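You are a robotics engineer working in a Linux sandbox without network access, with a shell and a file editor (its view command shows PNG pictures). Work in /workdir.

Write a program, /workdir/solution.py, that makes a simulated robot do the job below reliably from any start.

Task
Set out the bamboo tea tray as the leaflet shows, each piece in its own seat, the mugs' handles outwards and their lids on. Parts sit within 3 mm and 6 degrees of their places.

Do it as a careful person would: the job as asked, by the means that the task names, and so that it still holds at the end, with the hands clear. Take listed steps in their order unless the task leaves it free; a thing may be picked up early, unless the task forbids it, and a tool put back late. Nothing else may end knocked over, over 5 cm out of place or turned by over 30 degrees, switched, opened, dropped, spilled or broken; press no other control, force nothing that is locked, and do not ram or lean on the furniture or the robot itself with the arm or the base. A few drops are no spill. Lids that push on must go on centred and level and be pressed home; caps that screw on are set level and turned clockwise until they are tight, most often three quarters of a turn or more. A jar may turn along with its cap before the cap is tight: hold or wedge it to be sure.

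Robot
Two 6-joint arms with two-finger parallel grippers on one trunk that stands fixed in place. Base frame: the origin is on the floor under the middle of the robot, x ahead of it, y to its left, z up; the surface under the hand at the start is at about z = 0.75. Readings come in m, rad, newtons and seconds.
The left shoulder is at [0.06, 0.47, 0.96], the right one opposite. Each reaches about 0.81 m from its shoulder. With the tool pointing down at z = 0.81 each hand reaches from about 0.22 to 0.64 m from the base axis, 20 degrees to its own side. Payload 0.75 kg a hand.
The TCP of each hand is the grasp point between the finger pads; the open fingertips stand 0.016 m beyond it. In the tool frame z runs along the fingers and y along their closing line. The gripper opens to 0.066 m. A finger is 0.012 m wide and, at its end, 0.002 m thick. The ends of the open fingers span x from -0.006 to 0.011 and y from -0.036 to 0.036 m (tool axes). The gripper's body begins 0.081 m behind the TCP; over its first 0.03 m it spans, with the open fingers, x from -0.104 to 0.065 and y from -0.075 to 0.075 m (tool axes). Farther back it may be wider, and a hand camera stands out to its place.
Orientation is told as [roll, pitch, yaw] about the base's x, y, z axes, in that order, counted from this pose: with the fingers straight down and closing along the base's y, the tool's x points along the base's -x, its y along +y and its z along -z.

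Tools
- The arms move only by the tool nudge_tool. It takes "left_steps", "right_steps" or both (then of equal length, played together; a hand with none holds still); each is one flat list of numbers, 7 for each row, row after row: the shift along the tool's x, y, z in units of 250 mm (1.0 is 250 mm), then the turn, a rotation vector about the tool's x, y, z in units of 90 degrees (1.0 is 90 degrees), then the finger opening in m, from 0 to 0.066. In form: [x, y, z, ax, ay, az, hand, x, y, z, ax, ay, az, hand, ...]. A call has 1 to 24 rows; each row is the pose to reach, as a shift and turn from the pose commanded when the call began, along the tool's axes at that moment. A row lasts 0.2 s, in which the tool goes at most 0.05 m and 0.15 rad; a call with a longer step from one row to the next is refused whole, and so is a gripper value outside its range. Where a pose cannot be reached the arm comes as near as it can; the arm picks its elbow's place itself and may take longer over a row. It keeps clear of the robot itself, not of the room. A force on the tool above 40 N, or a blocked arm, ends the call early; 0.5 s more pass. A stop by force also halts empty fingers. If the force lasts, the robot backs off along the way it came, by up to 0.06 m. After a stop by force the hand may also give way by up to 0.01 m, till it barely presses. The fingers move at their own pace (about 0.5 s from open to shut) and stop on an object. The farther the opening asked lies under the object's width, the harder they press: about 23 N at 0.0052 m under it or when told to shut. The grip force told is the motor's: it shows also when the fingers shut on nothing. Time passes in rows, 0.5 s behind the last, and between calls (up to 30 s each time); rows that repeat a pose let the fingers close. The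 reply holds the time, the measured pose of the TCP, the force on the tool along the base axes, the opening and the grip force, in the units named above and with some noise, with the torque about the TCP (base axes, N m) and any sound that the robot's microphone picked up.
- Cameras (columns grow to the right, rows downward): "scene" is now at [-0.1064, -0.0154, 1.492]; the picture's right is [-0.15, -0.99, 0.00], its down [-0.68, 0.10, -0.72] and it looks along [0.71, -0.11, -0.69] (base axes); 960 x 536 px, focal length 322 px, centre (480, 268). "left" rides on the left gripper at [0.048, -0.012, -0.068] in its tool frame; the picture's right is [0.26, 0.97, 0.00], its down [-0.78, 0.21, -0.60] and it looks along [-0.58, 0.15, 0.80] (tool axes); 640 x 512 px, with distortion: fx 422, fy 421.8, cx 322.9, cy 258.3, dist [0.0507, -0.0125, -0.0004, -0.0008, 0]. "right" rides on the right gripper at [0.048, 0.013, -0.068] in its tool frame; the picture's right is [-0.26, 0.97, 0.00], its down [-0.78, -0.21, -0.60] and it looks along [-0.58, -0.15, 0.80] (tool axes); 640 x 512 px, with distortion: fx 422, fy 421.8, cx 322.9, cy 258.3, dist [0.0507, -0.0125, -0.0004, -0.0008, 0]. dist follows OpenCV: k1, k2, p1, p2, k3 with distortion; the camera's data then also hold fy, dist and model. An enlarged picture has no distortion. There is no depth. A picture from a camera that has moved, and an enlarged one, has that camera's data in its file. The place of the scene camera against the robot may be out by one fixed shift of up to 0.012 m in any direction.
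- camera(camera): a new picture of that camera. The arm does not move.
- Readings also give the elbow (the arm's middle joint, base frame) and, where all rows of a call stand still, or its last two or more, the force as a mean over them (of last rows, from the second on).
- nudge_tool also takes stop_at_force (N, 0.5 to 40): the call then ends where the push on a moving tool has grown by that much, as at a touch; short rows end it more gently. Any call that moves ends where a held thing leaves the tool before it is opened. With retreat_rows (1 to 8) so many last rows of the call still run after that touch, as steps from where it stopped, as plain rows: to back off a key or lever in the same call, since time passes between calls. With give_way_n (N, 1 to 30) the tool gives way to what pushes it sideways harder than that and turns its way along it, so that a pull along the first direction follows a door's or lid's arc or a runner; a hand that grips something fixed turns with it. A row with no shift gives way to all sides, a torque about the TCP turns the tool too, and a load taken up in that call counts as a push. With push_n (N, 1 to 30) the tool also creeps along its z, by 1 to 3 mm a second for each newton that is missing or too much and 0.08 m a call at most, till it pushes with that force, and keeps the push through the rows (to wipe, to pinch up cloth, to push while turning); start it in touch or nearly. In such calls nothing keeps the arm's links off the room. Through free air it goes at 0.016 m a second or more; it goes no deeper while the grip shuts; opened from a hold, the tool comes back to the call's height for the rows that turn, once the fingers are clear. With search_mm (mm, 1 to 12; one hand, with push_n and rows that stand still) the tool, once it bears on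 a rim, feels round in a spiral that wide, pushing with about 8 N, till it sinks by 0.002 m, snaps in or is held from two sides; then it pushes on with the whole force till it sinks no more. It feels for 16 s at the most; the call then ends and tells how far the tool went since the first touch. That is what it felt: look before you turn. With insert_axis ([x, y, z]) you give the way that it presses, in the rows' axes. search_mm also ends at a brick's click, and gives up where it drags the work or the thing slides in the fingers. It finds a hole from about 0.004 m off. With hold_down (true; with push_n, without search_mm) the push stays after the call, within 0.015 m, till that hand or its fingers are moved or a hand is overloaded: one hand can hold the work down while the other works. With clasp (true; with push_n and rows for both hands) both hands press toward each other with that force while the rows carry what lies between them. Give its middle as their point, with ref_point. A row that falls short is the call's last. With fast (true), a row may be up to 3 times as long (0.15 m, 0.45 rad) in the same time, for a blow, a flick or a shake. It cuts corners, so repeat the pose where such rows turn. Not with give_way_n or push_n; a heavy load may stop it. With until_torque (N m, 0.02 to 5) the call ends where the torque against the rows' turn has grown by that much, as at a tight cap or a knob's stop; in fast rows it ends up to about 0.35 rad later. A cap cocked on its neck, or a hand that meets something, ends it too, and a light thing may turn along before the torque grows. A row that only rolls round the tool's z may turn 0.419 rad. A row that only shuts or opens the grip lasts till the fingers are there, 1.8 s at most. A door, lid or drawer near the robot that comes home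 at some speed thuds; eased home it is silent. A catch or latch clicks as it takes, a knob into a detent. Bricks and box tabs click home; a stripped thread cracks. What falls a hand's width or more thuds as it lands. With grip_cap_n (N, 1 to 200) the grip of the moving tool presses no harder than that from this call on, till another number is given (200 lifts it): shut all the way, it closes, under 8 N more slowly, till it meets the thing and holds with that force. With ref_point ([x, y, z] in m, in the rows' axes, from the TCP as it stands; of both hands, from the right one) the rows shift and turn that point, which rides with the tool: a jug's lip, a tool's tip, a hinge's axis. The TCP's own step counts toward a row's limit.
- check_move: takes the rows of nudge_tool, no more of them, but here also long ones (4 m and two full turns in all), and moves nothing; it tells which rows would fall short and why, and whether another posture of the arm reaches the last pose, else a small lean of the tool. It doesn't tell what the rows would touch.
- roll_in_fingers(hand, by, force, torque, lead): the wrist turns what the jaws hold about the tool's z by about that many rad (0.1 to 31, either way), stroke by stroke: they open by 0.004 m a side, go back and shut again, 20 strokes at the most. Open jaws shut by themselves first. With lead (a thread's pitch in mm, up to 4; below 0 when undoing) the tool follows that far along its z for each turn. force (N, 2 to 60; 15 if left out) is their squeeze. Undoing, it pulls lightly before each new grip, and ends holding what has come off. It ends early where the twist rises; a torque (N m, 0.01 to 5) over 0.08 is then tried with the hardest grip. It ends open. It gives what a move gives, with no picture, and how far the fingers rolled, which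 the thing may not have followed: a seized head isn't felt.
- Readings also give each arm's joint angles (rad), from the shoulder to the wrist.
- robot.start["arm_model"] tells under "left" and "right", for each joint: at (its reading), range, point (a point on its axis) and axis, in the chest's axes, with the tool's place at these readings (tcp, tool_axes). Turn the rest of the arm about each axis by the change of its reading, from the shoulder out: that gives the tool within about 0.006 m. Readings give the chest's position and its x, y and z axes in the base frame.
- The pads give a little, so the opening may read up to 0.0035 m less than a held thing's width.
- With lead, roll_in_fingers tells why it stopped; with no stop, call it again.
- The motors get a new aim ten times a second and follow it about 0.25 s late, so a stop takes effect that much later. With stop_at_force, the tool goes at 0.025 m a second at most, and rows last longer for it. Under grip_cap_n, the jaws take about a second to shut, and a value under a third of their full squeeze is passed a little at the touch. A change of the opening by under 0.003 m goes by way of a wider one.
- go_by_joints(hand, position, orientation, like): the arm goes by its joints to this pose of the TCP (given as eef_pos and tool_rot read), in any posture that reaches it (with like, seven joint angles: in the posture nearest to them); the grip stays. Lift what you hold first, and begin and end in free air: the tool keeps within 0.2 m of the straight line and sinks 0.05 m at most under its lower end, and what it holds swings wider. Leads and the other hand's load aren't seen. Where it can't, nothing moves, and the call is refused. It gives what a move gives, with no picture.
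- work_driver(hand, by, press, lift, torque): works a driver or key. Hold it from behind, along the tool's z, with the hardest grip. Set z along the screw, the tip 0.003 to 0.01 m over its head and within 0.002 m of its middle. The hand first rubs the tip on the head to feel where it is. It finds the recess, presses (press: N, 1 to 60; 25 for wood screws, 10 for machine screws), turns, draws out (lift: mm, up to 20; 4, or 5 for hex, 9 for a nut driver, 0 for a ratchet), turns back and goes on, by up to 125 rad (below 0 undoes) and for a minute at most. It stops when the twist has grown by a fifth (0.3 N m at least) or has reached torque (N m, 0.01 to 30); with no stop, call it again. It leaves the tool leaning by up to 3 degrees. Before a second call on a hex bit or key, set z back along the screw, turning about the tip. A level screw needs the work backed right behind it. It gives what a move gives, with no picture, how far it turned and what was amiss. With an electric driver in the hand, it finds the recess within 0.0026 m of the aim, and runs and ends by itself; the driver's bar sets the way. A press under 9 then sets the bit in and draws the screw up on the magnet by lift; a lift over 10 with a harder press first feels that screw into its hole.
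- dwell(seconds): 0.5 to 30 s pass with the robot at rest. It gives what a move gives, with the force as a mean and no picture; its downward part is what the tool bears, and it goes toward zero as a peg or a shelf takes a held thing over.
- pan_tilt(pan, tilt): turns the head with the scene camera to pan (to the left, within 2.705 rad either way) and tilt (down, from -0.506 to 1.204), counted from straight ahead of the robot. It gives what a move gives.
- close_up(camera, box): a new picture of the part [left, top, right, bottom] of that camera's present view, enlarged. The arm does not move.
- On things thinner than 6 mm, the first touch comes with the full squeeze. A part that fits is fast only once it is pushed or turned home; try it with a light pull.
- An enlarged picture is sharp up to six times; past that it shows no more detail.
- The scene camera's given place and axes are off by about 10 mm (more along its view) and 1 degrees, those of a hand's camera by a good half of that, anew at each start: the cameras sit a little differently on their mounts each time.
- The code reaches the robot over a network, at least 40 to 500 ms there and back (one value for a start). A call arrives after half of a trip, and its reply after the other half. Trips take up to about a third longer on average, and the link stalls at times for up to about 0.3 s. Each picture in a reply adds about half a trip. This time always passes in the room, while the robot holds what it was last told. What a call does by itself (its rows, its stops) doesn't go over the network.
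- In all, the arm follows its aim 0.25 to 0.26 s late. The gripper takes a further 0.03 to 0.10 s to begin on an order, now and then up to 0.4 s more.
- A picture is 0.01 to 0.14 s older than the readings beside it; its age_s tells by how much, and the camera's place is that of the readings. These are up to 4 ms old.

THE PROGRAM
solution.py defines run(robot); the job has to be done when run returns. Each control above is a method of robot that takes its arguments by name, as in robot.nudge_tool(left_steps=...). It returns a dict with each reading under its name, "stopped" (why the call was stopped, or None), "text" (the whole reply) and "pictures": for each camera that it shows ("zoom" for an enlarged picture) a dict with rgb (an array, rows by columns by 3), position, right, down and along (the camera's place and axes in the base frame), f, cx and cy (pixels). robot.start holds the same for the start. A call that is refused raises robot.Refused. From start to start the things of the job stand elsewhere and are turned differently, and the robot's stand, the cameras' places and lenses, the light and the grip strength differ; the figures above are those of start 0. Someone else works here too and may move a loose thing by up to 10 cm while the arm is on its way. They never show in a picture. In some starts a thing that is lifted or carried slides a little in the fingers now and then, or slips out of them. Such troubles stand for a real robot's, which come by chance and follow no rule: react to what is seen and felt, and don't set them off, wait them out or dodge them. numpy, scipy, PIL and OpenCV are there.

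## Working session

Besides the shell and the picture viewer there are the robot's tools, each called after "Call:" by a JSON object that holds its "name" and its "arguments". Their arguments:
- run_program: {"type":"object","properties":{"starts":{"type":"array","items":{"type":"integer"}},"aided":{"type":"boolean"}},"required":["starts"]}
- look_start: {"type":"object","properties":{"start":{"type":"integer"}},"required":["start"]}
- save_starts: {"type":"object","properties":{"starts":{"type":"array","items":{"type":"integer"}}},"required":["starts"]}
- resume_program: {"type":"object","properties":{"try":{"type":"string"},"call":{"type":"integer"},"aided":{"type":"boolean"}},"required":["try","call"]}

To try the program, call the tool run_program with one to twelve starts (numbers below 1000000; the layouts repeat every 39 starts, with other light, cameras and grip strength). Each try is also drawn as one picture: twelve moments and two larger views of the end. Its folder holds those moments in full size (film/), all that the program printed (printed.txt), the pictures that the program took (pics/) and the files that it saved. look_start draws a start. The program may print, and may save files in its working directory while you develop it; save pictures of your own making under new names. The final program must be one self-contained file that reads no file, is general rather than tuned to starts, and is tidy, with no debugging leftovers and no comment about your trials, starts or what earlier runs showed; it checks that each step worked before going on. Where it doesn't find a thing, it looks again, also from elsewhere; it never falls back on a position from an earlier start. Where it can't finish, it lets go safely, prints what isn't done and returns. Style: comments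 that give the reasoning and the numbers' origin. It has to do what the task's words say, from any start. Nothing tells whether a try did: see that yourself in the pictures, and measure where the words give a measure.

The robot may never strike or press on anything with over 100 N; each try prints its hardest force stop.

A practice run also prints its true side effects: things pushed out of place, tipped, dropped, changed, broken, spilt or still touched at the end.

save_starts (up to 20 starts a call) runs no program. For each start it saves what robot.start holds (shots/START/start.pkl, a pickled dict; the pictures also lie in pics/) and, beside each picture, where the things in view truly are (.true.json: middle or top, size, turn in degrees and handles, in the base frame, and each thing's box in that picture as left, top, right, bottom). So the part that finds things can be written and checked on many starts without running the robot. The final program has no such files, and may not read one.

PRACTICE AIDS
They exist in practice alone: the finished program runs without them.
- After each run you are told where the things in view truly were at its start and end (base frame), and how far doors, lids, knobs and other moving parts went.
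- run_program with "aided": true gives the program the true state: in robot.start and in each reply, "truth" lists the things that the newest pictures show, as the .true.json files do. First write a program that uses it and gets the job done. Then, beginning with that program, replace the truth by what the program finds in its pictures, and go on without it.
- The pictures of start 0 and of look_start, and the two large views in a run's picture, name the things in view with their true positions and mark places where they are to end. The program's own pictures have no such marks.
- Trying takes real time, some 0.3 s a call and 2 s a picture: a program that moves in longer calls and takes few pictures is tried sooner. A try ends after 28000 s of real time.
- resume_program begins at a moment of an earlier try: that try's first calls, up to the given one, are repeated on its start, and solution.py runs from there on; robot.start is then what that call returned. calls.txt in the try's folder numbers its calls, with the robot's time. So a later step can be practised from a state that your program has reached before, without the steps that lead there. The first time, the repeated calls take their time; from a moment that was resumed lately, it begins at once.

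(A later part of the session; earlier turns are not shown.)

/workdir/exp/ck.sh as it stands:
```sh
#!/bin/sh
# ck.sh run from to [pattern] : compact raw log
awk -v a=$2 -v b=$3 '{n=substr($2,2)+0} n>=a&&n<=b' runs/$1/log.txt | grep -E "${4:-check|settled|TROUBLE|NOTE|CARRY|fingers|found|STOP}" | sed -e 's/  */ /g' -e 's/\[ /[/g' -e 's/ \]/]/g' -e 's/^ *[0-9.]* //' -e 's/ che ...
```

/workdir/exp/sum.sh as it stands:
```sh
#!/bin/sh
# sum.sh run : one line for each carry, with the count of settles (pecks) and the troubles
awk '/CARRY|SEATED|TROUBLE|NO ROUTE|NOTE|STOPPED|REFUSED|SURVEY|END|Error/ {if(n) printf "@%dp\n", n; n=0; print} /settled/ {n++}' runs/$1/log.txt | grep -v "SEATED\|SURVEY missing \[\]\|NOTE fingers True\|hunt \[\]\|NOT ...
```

Call:
{"name": "run_program", "arguments": {"starts": [32,33,34,35,36,37,38,23,102,27,69,83]}}

```text
start 32: the program ran to its end; ended at 3507 s after 1874 calls; force stops 0; side effects: none; picture: runs/020_start32/film.png
truly, at the start (base frame, m): bamboo tea tray middle [0.59, 0.005, 0.77], turned -90.0 degrees; infuser mug middle [0.696, 0.398, 0.801], turned 0.0 degrees; tea infuser middle [0.402, 0.411, 0.787], turned -151.0 degrees; wooden mug lid middle [0.636, 0.535, 0.764], turned -146.0 degrees; tray spoon middle [0.496, 0.289, 0.764], turned 162.0 degrees; infuser mug middle [0.725, 0.227, 0.801], turned 177.0 degrees; tea infuser middle [0.577, 0.246, 0.79], turned -90.0 degrees; wooden mug lid middle [0.399, 0.22, 0.769], turned -71.0 degrees; tray spoon middle [0.638, 0.322, 0.771], turned 93.0 degrees; tea organiser middle [0.69, -0.312, 0.778], turned -90.0 degrees; divider middle [0.535, -0.222, 0.784], turned -90.0 degrees; milk portion middle [0.535, -0.33, 0.771], turned -90.0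 degrees; divider middle [0.535, -0.272, 0.784], turned -90.0 degrees; milk portion middle [0.535, -0.4, 0.771], turned -90.0 degrees; breakfast tea carton middle [0.615, -0.312, 0.79], turned -90.0 degrees; masala tea carton middle [0.615, -0.39, 0.79], turned -90.0 degrees
truly, at the end (base frame, m): bamboo tea tray middle [0.546, -0.003, 0.77], turned -88.0 degrees; infuser mug middle [0.489, -0.118, 0.801], turned -88.0 degrees; tea infuser middle [0.487, -0.103, 0.823], turned 8.0 degrees; wooden mug lid middle [0.479, 0.088, 0.863], turned 167.0 degrees; tray spoon middle [0.493, 0.019, 0.767], turned -88.0 degrees; infuser mug middle [0.479, 0.107, 0.801], turned 92.0 degrees; tea infuser middle [0.48, 0.089, 0.823], turned -105.0 degrees; wooden mug lid middle [0.487, -0.103, 0.863], turned 52.0 degrees; tray spoon middle [0.496, -0.027, 0.767], turned -88.0 degrees; tea organiser middle [0.621, -0.004, 0.776], turned -88.0 degrees; milk portion middle [0.583, -0.13, 0.769], turned 77.0 degrees; divider middle [0.621, -0.028, 0.786], turned -88.0 degrees; milk portion middle [0.641, -0.127, 0.769], turned 94.0 degrees; breakfast tea carton middle [0.617, 0.047, 0.792], turned -88.0 degrees; masala tea carton middle [0.619, -0.002, 0.792], turned -88.0 degrees; mint tea carton middle [0.621, -0.053, 0.792], turned -88.0 degrees
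SystemError: time limit

start 33: the program ran to its end; ended at 171 s after 88 calls; force stops 0; side effects: none; picture: runs/020_start33/film.png
truly, at the start (base frame, m): bamboo tea tray middle [0.54, -0.095, 0.77], turned -90.0 degrees; infuser mug middle [0.717, 0.315, 0.799], turned 94.0 degrees; tea infuser middle [0.526, 0.41, 0.782], turned 117.0 degrees; wooden mug lid middle [0.7, 0.149, 0.772], turned -175.0 degrees; tray spoon middle [0.399, 0.376, 0.756], turned 88.0 degrees; infuser mug middle [0.53, 0.269, 0.801], turned -131.0 degrees; tea infuser middle [0.527, 0.146, 0.79], turned -90.0 degrees; wooden mug lid middle [0.404, 0.14, 0.772], turned -79.0 degrees; tray spoon middle [0.353, 0.022, 0.756], turned -1.0 degrees; tea organiser middle [0.64, -0.412, 0.778], turned -90.0 degrees; divider middle [0.485, -0.322, 0.784], turned -90.0 degrees; milk portion middle [0.365, -0.202, 0.763], turned -60.0 degrees; divider middle [0.485, -0.372, 0.784], turned -90.0 degrees; milk portion middle [0.485, -0.5, 0.771], turned -90.0 degrees; breakfast tea carton middle [0.565, -0.412, 0.79], turned -90.0 degrees; masala tea carton middle [0.565, -0.49, 0.79], turned -90.0 degrees
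truly, at the end (base frame, m): bamboo tea tray middle [0.538, -0.095, 0.77], turned -90.0 degrees; infuser mug middle [0.717, 0.315, 0.799], turned 94.0 degrees; tea infuser middle [0.526, 0.41, 0.782], turned 117.0 degrees; wooden mug lid middle [0.7, 0.149, 0.772], turned -175.0 degrees; tray spoon middle [0.399, 0.376, 0.756], turned 88.0 degrees; infuser mug middle [0.53, 0.269, 0.801], turned -131.0 degrees; tea infuser middle [0.527, 0.146, 0.79], turned -90.0 degrees; wooden mug lid middle [0.404, 0.14, 0.772], turned -79.0 degrees; tray spoon middle [0.353, 0.022, 0.756], turned -1.0 degrees; tea organiser middle [0.64, -0.412, 0.778], turned -90.0 degrees; divider middle [0.485, -0.322, 0.784], turned -90.0 degrees; milk portion middle [0.365, -0.202, 0.763], turned -60.0 degrees; divider middle [0.485, -0.372, 0.784], turned -90.0 degrees; milk portion middle [0.485, -0.5, 0.771], turned -90.0 degrees; breakfast tea carton middle [0.565, -0.412, 0.79], turned -90.0 degrees; masala tea carton middle [0.565, -0.49, 0.79], turned -90.0 degrees
TypeError: can't multiply sequence by non-int of type 'numpy.bool'

start 34: the program ran to its end; ended at 1856 s after 1083 calls; force stops 0; side effects: none; picture: runs/020_start34/film.png
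truly, at the start (base frame, m): bamboo tea tray middle [0.44, 0.005, 0.77], turned -90.0 degrees; infuser mug middle [0.546, 0.398, 0.801], turned 0.0 degrees; tea infuser middle [0.534, 0.519, 0.782], turned 35.0 degrees; wooden mug lid middle [0.305, 0.449, 0.77], turned 103.0 degrees; tray spoon middle [0.355, 0.322, 0.771], turned -90.0 degrees; infuser mug middle [0.546, 0.246, 0.801], turned 0.0 degrees; tea infuser middle [0.393, 0.439, 0.79], turned 97.0 degrees; wooden mug lid middle [0.249, 0.187, 0.765], turned -82.0 degrees; tray spoon middle [0.515, 0.322, 0.771], turned -90.0 degrees; tea organiser middle [0.54, -0.312, 0.778], turned -90.0 degrees; divider middle [0.385, -0.222, 0.784], turned -90.0 degrees; milk portion middle [0.385, -0.33, 0.771], turned -90.0 degrees; divider middle [0.385, -0.272, 0.784], turned -90.0 degrees; milk portion middle [0.28, -0.464, 0.767], turned -1.0 degrees; breakfast tea carton middle [0.605, -0.077, 0.782], turned 173.0 degrees; masala tea carton middle [0.636, -0.153, 0.782], turned -19.0 degrees
truly, at the end (base frame, m): bamboo tea tray middle [0.44, 0.003, 0.77], turned -90.0 degrees; infuser mug middle [0.378, 0.115, 0.801], turned 90.0 degrees; tea infuser middle [0.38, 0.098, 0.823], turned -43.0 degrees; wooden mug lid middle [0.381, -0.096, 0.863], turned -45.0 degrees; tray spoon middle [0.39, 0.026, 0.767], turned -90.0 degrees; infuser mug middle [0.379, -0.11, 0.801], turned -90.0 degrees; tea infuser middle [0.379, -0.096, 0.823], turned -151.0 degrees; wooden mug lid middle [0.381, 0.099, 0.863], turned -128.0 degrees; tray spoon middle [0.391, -0.02, 0.767], turned -90.0 degrees; tea organiser middle [0.514, -0.001, 0.776], turned 90.0 degrees; divider middle [0.514, 0.024, 0.786], turned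 -90.0 degrees; milk portion middle [0.53, -0.125, 0.769], turned 150.0 degrees; divider middle [0.514, -0.026, 0.786], turned 90.0 degrees; milk portion middle [0.472, -0.125, 0.769], turned 70.0 degrees; breakfast tea carton middle [0.514, 0.048, 0.792], turned -92.0 degrees; masala tea carton middle [0.514, -0.002, 0.792], turned 90.0 degrees

start 35: the program ran to its end; ended at 84 s after 41 calls; force stops 0; side effects: none; picture: runs/020_start35/film.png
truly, at the start (base frame, m): bamboo tea tray middle [0.49, -0.095, 0.77], turned -90.0 degrees; infuser mug middle [0.616, 0.361, 0.793], turned -139.0 degrees; tea infuser middle [0.488, 0.382, 0.782], turned 169.0 degrees; wooden mug lid middle [0.375, 0.298, 0.772], turned -90.0 degrees; tray spoon middle [0.405, 0.222, 0.771], turned -90.0 degrees; infuser mug middle [0.578, 0.126, 0.801], turned -176.0 degrees; tea infuser middle [0.477, 0.146, 0.79], turned -90.0 degrees; wooden mug lid middle [0.366, 0.406, 0.764], turned 134.0 degrees; tray spoon middle [0.353, 0.133, 0.764], turned 80.0 degrees; tea organiser middle [0.59, -0.412, 0.778], turned -90.0 degrees; divider middle [0.435, -0.322, 0.784], turned -90.0 degrees; milk portion middle [0.435, -0.43, 0.771], turned -90.0 degrees; divider middle [0.435, -0.372, 0.784], turned -90.0 degrees; milk portion middle [0.339, -0.572, 0.763], turned -79.0 degrees; breakfast tea carton middle [0.515, -0.412, 0.79], turned -90.0 degrees; masala tea carton middle [0.515, -0.49, 0.79], turned -90.0 degrees
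truly, at the end (base frame, m): bamboo tea tray middle [0.49, -0.095, 0.77], turned -90.0 degrees; infuser mug middle [0.616, 0.361, 0.793], turned -139.0 degrees; tea infuser middle [0.488, 0.382, 0.782], turned 169.0 degrees; wooden mug lid middle [0.375, 0.298, 0.772], turned -90.0 degrees; tray spoon middle [0.405, 0.222, 0.771], turned -90.0 degrees; infuser mug middle [0.574, 0.176, 0.801], turned -179.0 degrees; tea infuser middle [0.477, 0.146, 0.79], turned -90.0 degrees; wooden mug lid middle [0.366, 0.406, 0.764], turned 134.0 degrees; tray spoon middle [0.353, 0.133, 0.764], turned 80.0 degrees; tea organiser middle [0.59, -0.412, 0.778], turned -90.0 degrees; divider middle [0.435, -0.322, 0.784], turned -90.0 degrees; milk portion middle [0.435, -0.43, 0.771], turned -90.0 degrees; divider middle [0.435, -0.372, 0.784], turned -90.0 degrees; milk portion middle [0.339, -0.572, 0.763], turned -79.0 degrees; breakfast tea carton middle [0.515, -0.412, 0.79], turned -90.0 degrees; masala tea carton middle [0.515, -0.49, 0.79], turned -90.0 degrees
TypeError: can't multiply sequence by non-int of type 'numpy.bool'

start 36: the program ran to its end; ended at 123 s after 54 calls; force stops 0; side effects: none; picture: runs/020_start36/film.png
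truly, at the start (base frame, m): bamboo tea tray middle [0.49, 0.055, 0.77], turned -90.0 degrees; infuser mug middle [0.591, 0.464, 0.801], turned 1.0 degrees; tea infuser middle [0.46, 0.474, 0.79], turned 18.0 degrees; wooden mug lid middle [0.348, 0.479, 0.772], turned 74.0 degrees; tray spoon middle [0.332, 0.366, 0.76], turned 64.0 degrees; infuser mug middle [0.562, 0.325, 0.801], turned -125.0 degrees; tea infuser middle [0.456, 0.336, 0.79], turned 1.0 degrees; wooden mug lid middle [0.307, 0.268, 0.77], turned 165.0 degrees; tray spoon middle [0.68, 0.311, 0.756], turned -175.0 degrees; tea organiser middle [0.701, -0.09, 0.77], turned 63.0 degrees; divider middle [0.435, -0.172, 0.784], turned -90.0 degrees; milk portion middle [0.32, 0.108, 0.763], turned -27.0 degrees; divider middle [0.435, -0.222, 0.784], turned -90.0 degrees; milk portion middle [0.435, -0.35, 0.771], turned -90.0 degrees; breakfast tea carton middle [0.327, -0.442, 0.782], turned -34.0 degrees; masala tea carton middle [0.515, -0.34, 0.79], turned -90.0 degrees
truly, at the end (base frame, m): bamboo tea tray middle [0.464, 0.072, 0.77], turned -91.0 degrees; infuser mug middle [0.591, 0.464, 0.801], turned 1.0 degrees; tea infuser middle [0.46, 0.474, 0.79], turned 18.0 degrees; wooden mug lid middle [0.348, 0.479, 0.772], turned 74.0 degrees; tray spoon middle [0.332, 0.366, 0.76], turned 64.0 degrees; infuser mug middle [0.562, 0.325, 0.801], turned -125.0 degrees; tea infuser middle [0.456, 0.336, 0.79], turned 1.0 degrees; wooden mug lid middle [0.307, 0.268, 0.77], turned 165.0 degrees; tray spoon middle [0.68, 0.311, 0.756], turned -175.0 degrees; tea organiser middle [0.701, -0.09, 0.77], turned 63.0 degrees; divider middle [0.435, -0.172, 0.784], turned -90.0 degrees; milk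 portion middle [0.32, 0.108, 0.763], turned -27.0 degrees; divider middle [0.435, -0.222, 0.784], turned -90.0 degrees; milk portion middle [0.435, -0.35, 0.771], turned -90.0 degrees; breakfast tea carton middle [0.327, -0.442, 0.782], turned -34.0 degrees; masala tea carton middle [0.515, -0.34, 0.79], turned -90.0 degrees
TypeError: can't multiply sequence by non-int of type 'numpy.bool'

start 37: the program ran to its end; ended at 121 s after 53 calls; force stops 0; side effects: none; picture: runs/020_start37/film.png
truly, at the start (base frame, m): bamboo tea tray middle [0.49, 0.055, 0.77], turned -90.0 degrees; infuser mug middle [0.639, 0.474, 0.801], turned 68.0 degrees; tea infuser middle [0.477, 0.448, 0.79], turned -90.0 degrees; wooden mug lid middle [0.39, 0.498, 0.77], turned 152.0 degrees; tray spoon middle [0.562, 0.469, 0.76], turned -3.0 degrees; infuser mug middle [0.596, 0.296, 0.801], turned 0.0 degrees; tea infuser middle [0.477, 0.296, 0.79], turned -90.0 degrees; wooden mug lid middle [0.313, 0.037, 0.764], turned 132.0 degrees; tray spoon middle [0.354, 0.32, 0.763], turned -99.0 degrees; tea organiser middle [0.59, -0.262, 0.778], turned -90.0 degrees; divider middle [0.435, -0.172, 0.784], turned -90.0 degrees; milk portion middle [0.282, -0.373, 0.766], turned -90.0 degrees; divider middle [0.435, -0.222, 0.784], turned -90.0 degrees; milk portion middle [0.435, -0.35, 0.771], turned -90.0 degrees; breakfast tea carton middle [0.7, -0.062, 0.782], turned -39.0 degrees; masala tea carton middle [0.515, -0.34, 0.79], turned -90.0 degrees
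truly, at the end (base frame, m): bamboo tea tray middle [0.519, 0.045, 0.77], turned -91.0 degrees; infuser mug middle [0.639, 0.474, 0.801], turned 68.0 degrees; tea infuser middle [0.477, 0.448, 0.79], turned -90.0 degrees; wooden mug lid middle [0.39, 0.498, 0.77], turned 152.0 degrees; tray spoon middle [0.562, 0.469, 0.76], turned -3.0 degrees; infuser mug middle [0.596, 0.296, 0.801], turned 0.0 degrees; tea infuser middle [0.477, 0.296, 0.79], turned -90.0 degrees; wooden mug lid middle [0.313, 0.037, 0.764], turned 132.0 degrees; tray spoon middle [0.354, 0.32, 0.763], turned -99.0 degrees; tea organiser middle [0.59, -0.262, 0.778], turned -90.0 degrees; divider middle [0.435, -0.172, 0.784], turned -90.0 degrees; milk portion middle [0.282, -0.373, 0.766], turned -90.0 degrees; divider middle [0.435, -0.222, 0.784], turned -90.0 degrees; milk portion middle [0.435, -0.35, 0.771], turned -90.0 degrees; breakfast tea carton middle [0.7, -0.062, 0.782], turned -39.0 degrees; masala tea carton middle [0.515, -0.34, 0.79], turned -90.0 degrees
TypeError: can't multiply sequence by non-int of type 'numpy.bool'

start 38: the program ran to its end; ended at 1482 s after 736 calls; force stops 0; side effects: none; picture: runs/020_start38/film.png
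truly, at the start (base frame, m): bamboo tea tray middle [0.39, 0.055, 0.77], turned -90.0 degrees; infuser mug middle [0.518, 0.475, 0.801], turned 34.0 degrees; tea infuser middle [0.359, 0.523, 0.782], turned -90.0 degrees; wooden mug lid middle [0.397, 0.434, 0.772], turned 6.0 degrees; tray spoon middle [0.241, 0.446, 0.763], turned 178.0 degrees; infuser mug middle [0.496, 0.296, 0.801], turned 0.0 degrees; tea infuser middle [0.377, 0.296, 0.79], turned -90.0 degrees; wooden mug lid middle [0.275, 0.296, 0.772], turned -90.0 degrees; tray spoon middle [0.504, 0.359, 0.765], turned 85.0 degrees; tea organiser middle [0.49, -0.262, 0.778], turned -90.0 degrees; divider middle [0.335, -0.172, 0.784], turned -90.0 degrees; milk portion middle [0.335, -0.28, 0.771], turned -90.0 degrees; divider middle [0.335, -0.222, 0.784], turned -90.0 degrees; milk portion middle [0.335, -0.35, 0.771], turned -90.0 degrees; breakfast tea carton middle [0.415, -0.262, 0.79], turned -90.0 degrees; masala tea carton middle [0.415, -0.34, 0.79], turned -90.0 degrees
truly, at the end (base frame, m): bamboo tea tray middle [0.39, 0.055, 0.77], turned -90.0 degrees; infuser mug middle [0.518, 0.475, 0.801], turned 34.0 degrees; tea infuser middle [0.359, 0.523, 0.782], turned -90.0 degrees; wooden mug lid middle [0.397, 0.434, 0.772], turned 6.0 degrees; tray spoon middle [0.241, 0.446, 0.763], turned 178.0 degrees; infuser mug middle [0.496, 0.296, 0.801], turned 0.0 degrees; tea infuser middle [0.377, 0.296, 0.79], turned -90.0 degrees; wooden mug lid middle [0.275, 0.296, 0.772], turned -90.0 degrees; tray spoon middle [0.504, 0.359, 0.765], turned 85.0 degrees; tea organiser middle [0.464, 0.05, 0.776], turned 90.0 degrees; divider middle [0.464, 0.075, 0.786], turned 90.0 degrees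; milk portion middle [0.421, -0.073, 0.769], turned -74.0 degrees; divider middle [0.464, 0.025, 0.786], turned 90.0 degrees; milk portion middle [0.48, -0.073, 0.769], turned 149.0 degrees; breakfast tea carton middle [0.466, 0.099, 0.792], turned 90.0 degrees; masala tea carton middle [0.463, 0.048, 0.792], turned 90.0 degrees
TypeError: can't multiply sequence by non-int of type 'numpy.bool'

start 23: the program ran to its end; ended at 2566 s after 1273 calls; force stops 0; side effects: none; picture: runs/020_start23/film.png
truly, at the start (base frame, m): bamboo tea tray middle [0.44, 0.005, 0.77], turned -90.0 degrees; infuser mug middle [0.55, 0.397, 0.801], turned 1.0 degrees; tea infuser middle [0.275, 0.397, 0.79], turned -26.0 degrees; wooden mug lid middle [0.357, 0.52, 0.764], turned 154.0 degrees; tray spoon middle [0.549, 0.486, 0.756], turned 72.0 degrees; infuser mug middle [0.643, 0.268, 0.793], turned -99.0 degrees; tea infuser middle [0.265, 0.139, 0.782], turned 174.0 degrees; wooden mug lid middle [0.332, 0.241, 0.772], turned -89.0 degrees; tray spoon middle [0.52, 0.32, 0.771], turned -89.0 degrees; tea organiser middle [0.54, -0.312, 0.778], turned -90.0 degrees; divider middle [0.385, -0.222, 0.784], turned -90.0 degrees; milk portion middle [0.228, -0.427, 0.766], turned 89.0 degrees; divider middle [0.385, -0.272, 0.784], turned -90.0 degrees; milk portion middle [0.385, -0.4, 0.771], turned -90.0 degrees; breakfast tea carton middle [0.465, -0.312, 0.79], turned -90.0 degrees; masala tea carton middle [0.465, -0.39, 0.79], turned -90.0 degrees
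truly, at the end (base frame, m): bamboo tea tray middle [0.44, 0.005, 0.77], turned -90.0 degrees; infuser mug middle [0.377, -0.107, 0.801], turned -90.0 degrees; tea infuser middle [0.379, 0.102, 0.823], turned -57.0 degrees; wooden mug lid middle [0.378, -0.089, 0.863], turned -130.0 degrees; tray spoon middle [0.392, -0.017, 0.767], turned -90.0 degrees; infuser mug middle [0.379, 0.118, 0.801], turned 90.0 degrees; tea infuser middle [0.378, -0.089, 0.823], turned -126.0 degrees; wooden mug lid middle [0.378, 0.102, 0.863], turned -90.0 degrees; tray spoon middle [0.389, 0.03, 0.767], turned -90.0 degrees; tea organiser middle [0.515, 0.002, 0.776], turned 90.0 degrees; divider middle [0.516, 0.027, 0.786], turned 90.0 degrees; milk portion middle [0.472, -0.123, 0.769], turned 44.0 degrees; divider middle [0.516, -0.023, 0.786], turned 90.0 degrees; milk portion middle [0.531, -0.122, 0.769], turned 45.0 degrees; breakfast tea carton middle [0.516, 0.053, 0.792], turned 89.0 degrees; masala tea carton middle [0.516, 0.003, 0.792], turned 90.0 degrees

start 102: the program ran to its end; ended at 3059 s after 1544 calls; force stops 0; side effects: none; picture: runs/020_start102/film.png
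truly, at the start (base frame, m): bamboo tea tray middle [0.59, 0.055, 0.77], turned -90.0 degrees; infuser mug middle [0.71, 0.508, 0.798], turned -150.0 degrees; tea infuser middle [0.577, 0.448, 0.79], turned -90.0 degrees; wooden mug lid middle [0.426, 0.481, 0.772], turned 174.0 degrees; tray spoon middle [0.505, 0.372, 0.771], turned -90.0 degrees; infuser mug middle [0.791, 0.271, 0.793], turned -83.0 degrees; tea infuser middle [0.59, 0.289, 0.79], turned -7.0 degrees; wooden mug lid middle [0.552, 0.566, 0.764], turned -157.0 degrees; tray spoon middle [0.7, 0.319, 0.768], turned -3.0 degrees; tea organiser middle [0.69, -0.262, 0.778], turned -90.0 degrees; divider middle [0.535, -0.172, 0.784], turned -90.0 degrees; milk portion middle [0.535, -0.28, 0.771], turned -90.0 degrees; divider middle [0.535, -0.222, 0.784], turned -90.0 degrees; milk portion middle [0.443, -0.439, 0.763], turned -172.0 degrees; breakfast tea carton middle [0.615, -0.262, 0.79], turned -90.0 degrees; masala tea carton middle [0.615, -0.34, 0.79], turned -90.0 degrees
truly, at the end (base frame, m): bamboo tea tray middle [0.545, 0.056, 0.77], turned -91.0 degrees; infuser mug middle [0.48, -0.056, 0.801], turned -91.0 degrees; tea infuser middle [0.481, -0.04, 0.823], turned -49.0 degrees; wooden mug lid middle [0.481, -0.038, 0.863], turned -66.0 degrees; tray spoon middle [0.497, 0.082, 0.767], turned -91.0 degrees; infuser mug middle [0.484, 0.17, 0.801], turned 89.0 degrees; tea infuser middle [0.484, 0.154, 0.823], turned -171.0 degrees; wooden mug lid middle [0.483, 0.154, 0.863], turned 163.0 degrees; tray spoon middle [0.495, 0.034, 0.767], turned -91.0 degrees; tea organiser middle [0.62, 0.051, 0.776], turned -91.0 degrees; divider middle [0.619, 0.076, 0.786], turned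 89.0 degrees; milk portion middle [0.575, -0.072, 0.769], turned 73.0 degrees; divider middle [0.619, 0.026, 0.786], turned 89.0 degrees; milk portion middle [0.633, -0.073, 0.769], turned 66.0 degrees; breakfast tea carton middle [0.62, 0.102, 0.792], turned 90.0 degrees; masala tea carton middle [0.619, 0.053, 0.792], turned -91.0 degrees

start 27: the program ran to its end; ended at 2360 s after 1254 calls; force stops 0; side effects: none; picture: runs/020_start27/film.png
truly, at the start (base frame, m): bamboo tea tray middle [0.49, 0.005, 0.77], turned -90.0 degrees; infuser mug middle [0.634, 0.537, 0.793], turned 121.0 degrees; tea infuser middle [0.43, 0.524, 0.782], turned -32.0 degrees; wooden mug lid middle [0.324, 0.438, 0.772], turned -120.0 degrees; tray spoon middle [0.296, 0.315, 0.759], turned 165.0 degrees; infuser mug middle [0.596, 0.246, 0.801], turned 0.0 degrees; tea infuser middle [0.289, 0.071, 0.782], turned 134.0 degrees; wooden mug lid middle [0.437, 0.383, 0.772], turned 56.0 degrees; tray spoon middle [0.467, 0.264, 0.764], turned -93.0 degrees; tea organiser middle [0.59, -0.312, 0.778], turned -90.0 degrees; divider middle [0.435, -0.222, 0.784], turned -90.0 degrees; milk portion middle [0.435, -0.33, 0.771], turned -90.0 degrees; divider middle [0.435, -0.272, 0.784], turned -90.0 degrees; milk portion middle [0.435, -0.4, 0.771], turned -90.0 degrees; breakfast tea carton middle [0.323, -0.484, 0.782], turned 70.0 degrees; masala tea carton middle [0.515, -0.39, 0.79], turned -90.0 degrees
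truly, at the end (base frame, m): bamboo tea tray middle [0.454, 0.012, 0.77], turned -90.0 degrees; infuser mug middle [0.393, 0.124, 0.801], turned 90.0 degrees; tea infuser middle [0.393, 0.108, 0.823], turned -80.0 degrees; wooden mug lid middle [0.389, -0.085, 0.863], turned 43.0 degrees; tray spoon middle [0.403, -0.01, 0.767], turned -90.0 degrees; infuser mug middle [0.39, -0.1, 0.801], turned -90.0 degrees; tea infuser middle [0.39, -0.085, 0.823], turned -144.0 degrees; wooden mug lid middle [0.392, 0.107, 0.863], turned 27.0 degrees; tray spoon middle [0.404, 0.034, 0.767], turned -91.0 degrees; tea organiser middle [0.529, 0.008, 0.776], turned 90.0 degrees; divider middle [0.528, 0.033, 0.786], turned -90.0 degrees; milk portion middle [0.486, -0.116, 0.769], turned -63.0 degrees; divider middle [0.528, -0.017, 0.786], turned 90.0 degrees; milk portion middle [0.543, -0.116, 0.769], turned 135.0 degrees; breakfast tea carton middle [0.529, 0.057, 0.792], turned -90.0 degrees; masala tea carton middle [0.529, 0.007, 0.792], turned 89.0 degrees

start 69: the program ran to its end; ended at 2215 s after 1275 calls; force stops 0; side effects: none; picture: runs/020_start69/film.png
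truly, at the start (base frame, m): bamboo tea tray middle [0.49, 0.105, 0.77], turned -90.0 degrees; infuser mug middle [0.586, 0.514, 0.801], turned -48.0 degrees; tea infuser middle [0.519, 0.642, 0.782], turned -28.0 degrees; wooden mug lid middle [0.328, 0.489, 0.772], turned -150.0 degrees; tray spoon middle [0.405, 0.422, 0.771], turned -90.0 degrees; infuser mug middle [0.596, 0.346, 0.801], turned 0.0 degrees; tea infuser middle [0.477, 0.346, 0.79], turned -90.0 degrees; wooden mug lid middle [0.358, 0.32, 0.772], turned 93.0 degrees; tray spoon middle [0.565, 0.422, 0.771], turned -90.0 degrees; tea organiser middle [0.59, -0.212, 0.778], turned -90.0 degrees; divider middle [0.435, -0.122, 0.784], turned -90.0 degrees; milk portion middle [0.435, -0.23, 0.771], turned -90.0 degrees; divider middle [0.435, -0.172, 0.784], turned -90.0 degrees; milk portion middle [0.435, -0.3, 0.771], turned -90.0 degrees; breakfast tea carton middle [0.515, -0.212, 0.79], turned -90.0 degrees; masala tea carton middle [0.515, -0.29, 0.79], turned -90.0 degrees
truly, at the end (base frame, m): bamboo tea tray middle [0.453, 0.108, 0.77], turned -90.0 degrees; infuser mug middle [0.392, 0.221, 0.801], turned 89.0 degrees; tea infuser middle [0.391, 0.012, 0.823], turned 34.0 degrees; wooden mug lid middle [0.39, 0.012, 0.863], turned -89.0 degrees; tray spoon middle [0.405, 0.133, 0.767], turned -90.0 degrees; infuser mug middle [0.392, -0.005, 0.801], turned -90.0 degrees; tea infuser middle [0.393, 0.205, 0.823], turned -104.0 degrees; wooden mug lid middle [0.393, 0.204, 0.863], turned 91.0 degrees; tray spoon middle [0.404, 0.085, 0.767], turned -91.0 degrees; tea organiser middle [0.529, 0.103, 0.776], turned 90.0 degrees; divider middle [0.529, 0.128, 0.786], turned 90.0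 degrees; milk portion middle [0.542, -0.021, 0.769], turned 57.0 degrees; divider middle [0.529, 0.078, 0.786], turned -90.0 degrees; milk portion middle [0.484, -0.02, 0.769], turned 72.0 degrees; breakfast tea carton middle [0.528, 0.151, 0.792], turned 90.0 degrees; masala tea carton middle [0.53, 0.101, 0.792], turned 90.0 degrees

start 83: the program ran to its end; ended at 2995 s after 1325 calls; force stops 0; side effects: none; picture: runs/020_start83/film.png
truly, at the start (base frame, m): bamboo tea tray middle [0.59, 0.105, 0.77], turned -90.0 degrees; infuser mug middle [0.707, 0.521, 0.801], turned 110.0 degrees; tea infuser middle [0.598, 0.567, 0.782], turned 170.0 degrees; wooden mug lid middle [0.449, 0.55, 0.77], turned -64.0 degrees; tray spoon middle [0.463, 0.391, 0.766], turned 61.0 degrees; infuser mug middle [0.696, 0.346, 0.801], turned 0.0 degrees; tea infuser middle [0.399, 0.223, 0.782], turned 47.0 degrees; wooden mug lid middle [0.411, 0.119, 0.764], turned -42.0 degrees; tray spoon middle [0.665, 0.422, 0.771], turned -90.0 degrees; tea organiser middle [0.69, -0.212, 0.778], turned -90.0 degrees; divider middle [0.535, -0.122, 0.784], turned -90.0 degrees; milk portion middle [0.535, -0.23, 0.771], turned -90.0 degrees; divider middle [0.535, -0.172, 0.784], turned -90.0 degrees; milk portion middle [0.45, -0.341, 0.768], turned 11.0 degrees; breakfast tea carton middle [0.615, -0.212, 0.79], turned -90.0 degrees; masala tea carton middle [0.615, -0.29, 0.79], turned -90.0 degrees
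truly, at the end (base frame, m): bamboo tea tray middle [0.507, 0.11, 0.77], turned -91.0 degrees; infuser mug middle [0.707, 0.521, 0.801], turned 110.0 degrees; tea infuser middle [0.598, 0.567, 0.782], turned 170.0 degrees; wooden mug lid middle [0.449, 0.55, 0.77], turned -64.0 degrees; tray spoon middle [0.463, 0.391, 0.766], turned 61.0 degrees; infuser mug middle [0.696, 0.346, 0.801], turned 0.0 degrees; tea infuser middle [0.584, 0.353, 0.79], turned 80.0 degrees; wooden mug lid middle [0.448, 0.329, 0.772], turned -11.0 degrees; tray spoon middle [0.665, 0.422, 0.771], turned -90.0 degrees; tea organiser middle [0.582, 0.105, 0.776], turned -90.0 degrees; divider middle [0.583, 0.13, 0.786], turned 89.0 degrees; milk portion middle [0.537, -0.018, 0.769], turned 28.0 degrees; divider middle [0.582, 0.08, 0.786], turned 90.0 degrees; milk portion middle [0.595, -0.019, 0.769], turned 142.0 degrees; breakfast tea carton middle [0.583, 0.154, 0.792], turned -90.0 degrees; masala tea carton middle [0.584, 0.107, 0.792], turned 89.0 degrees
TypeError: can't multiply sequence by non-int of type 'numpy.bool'
```

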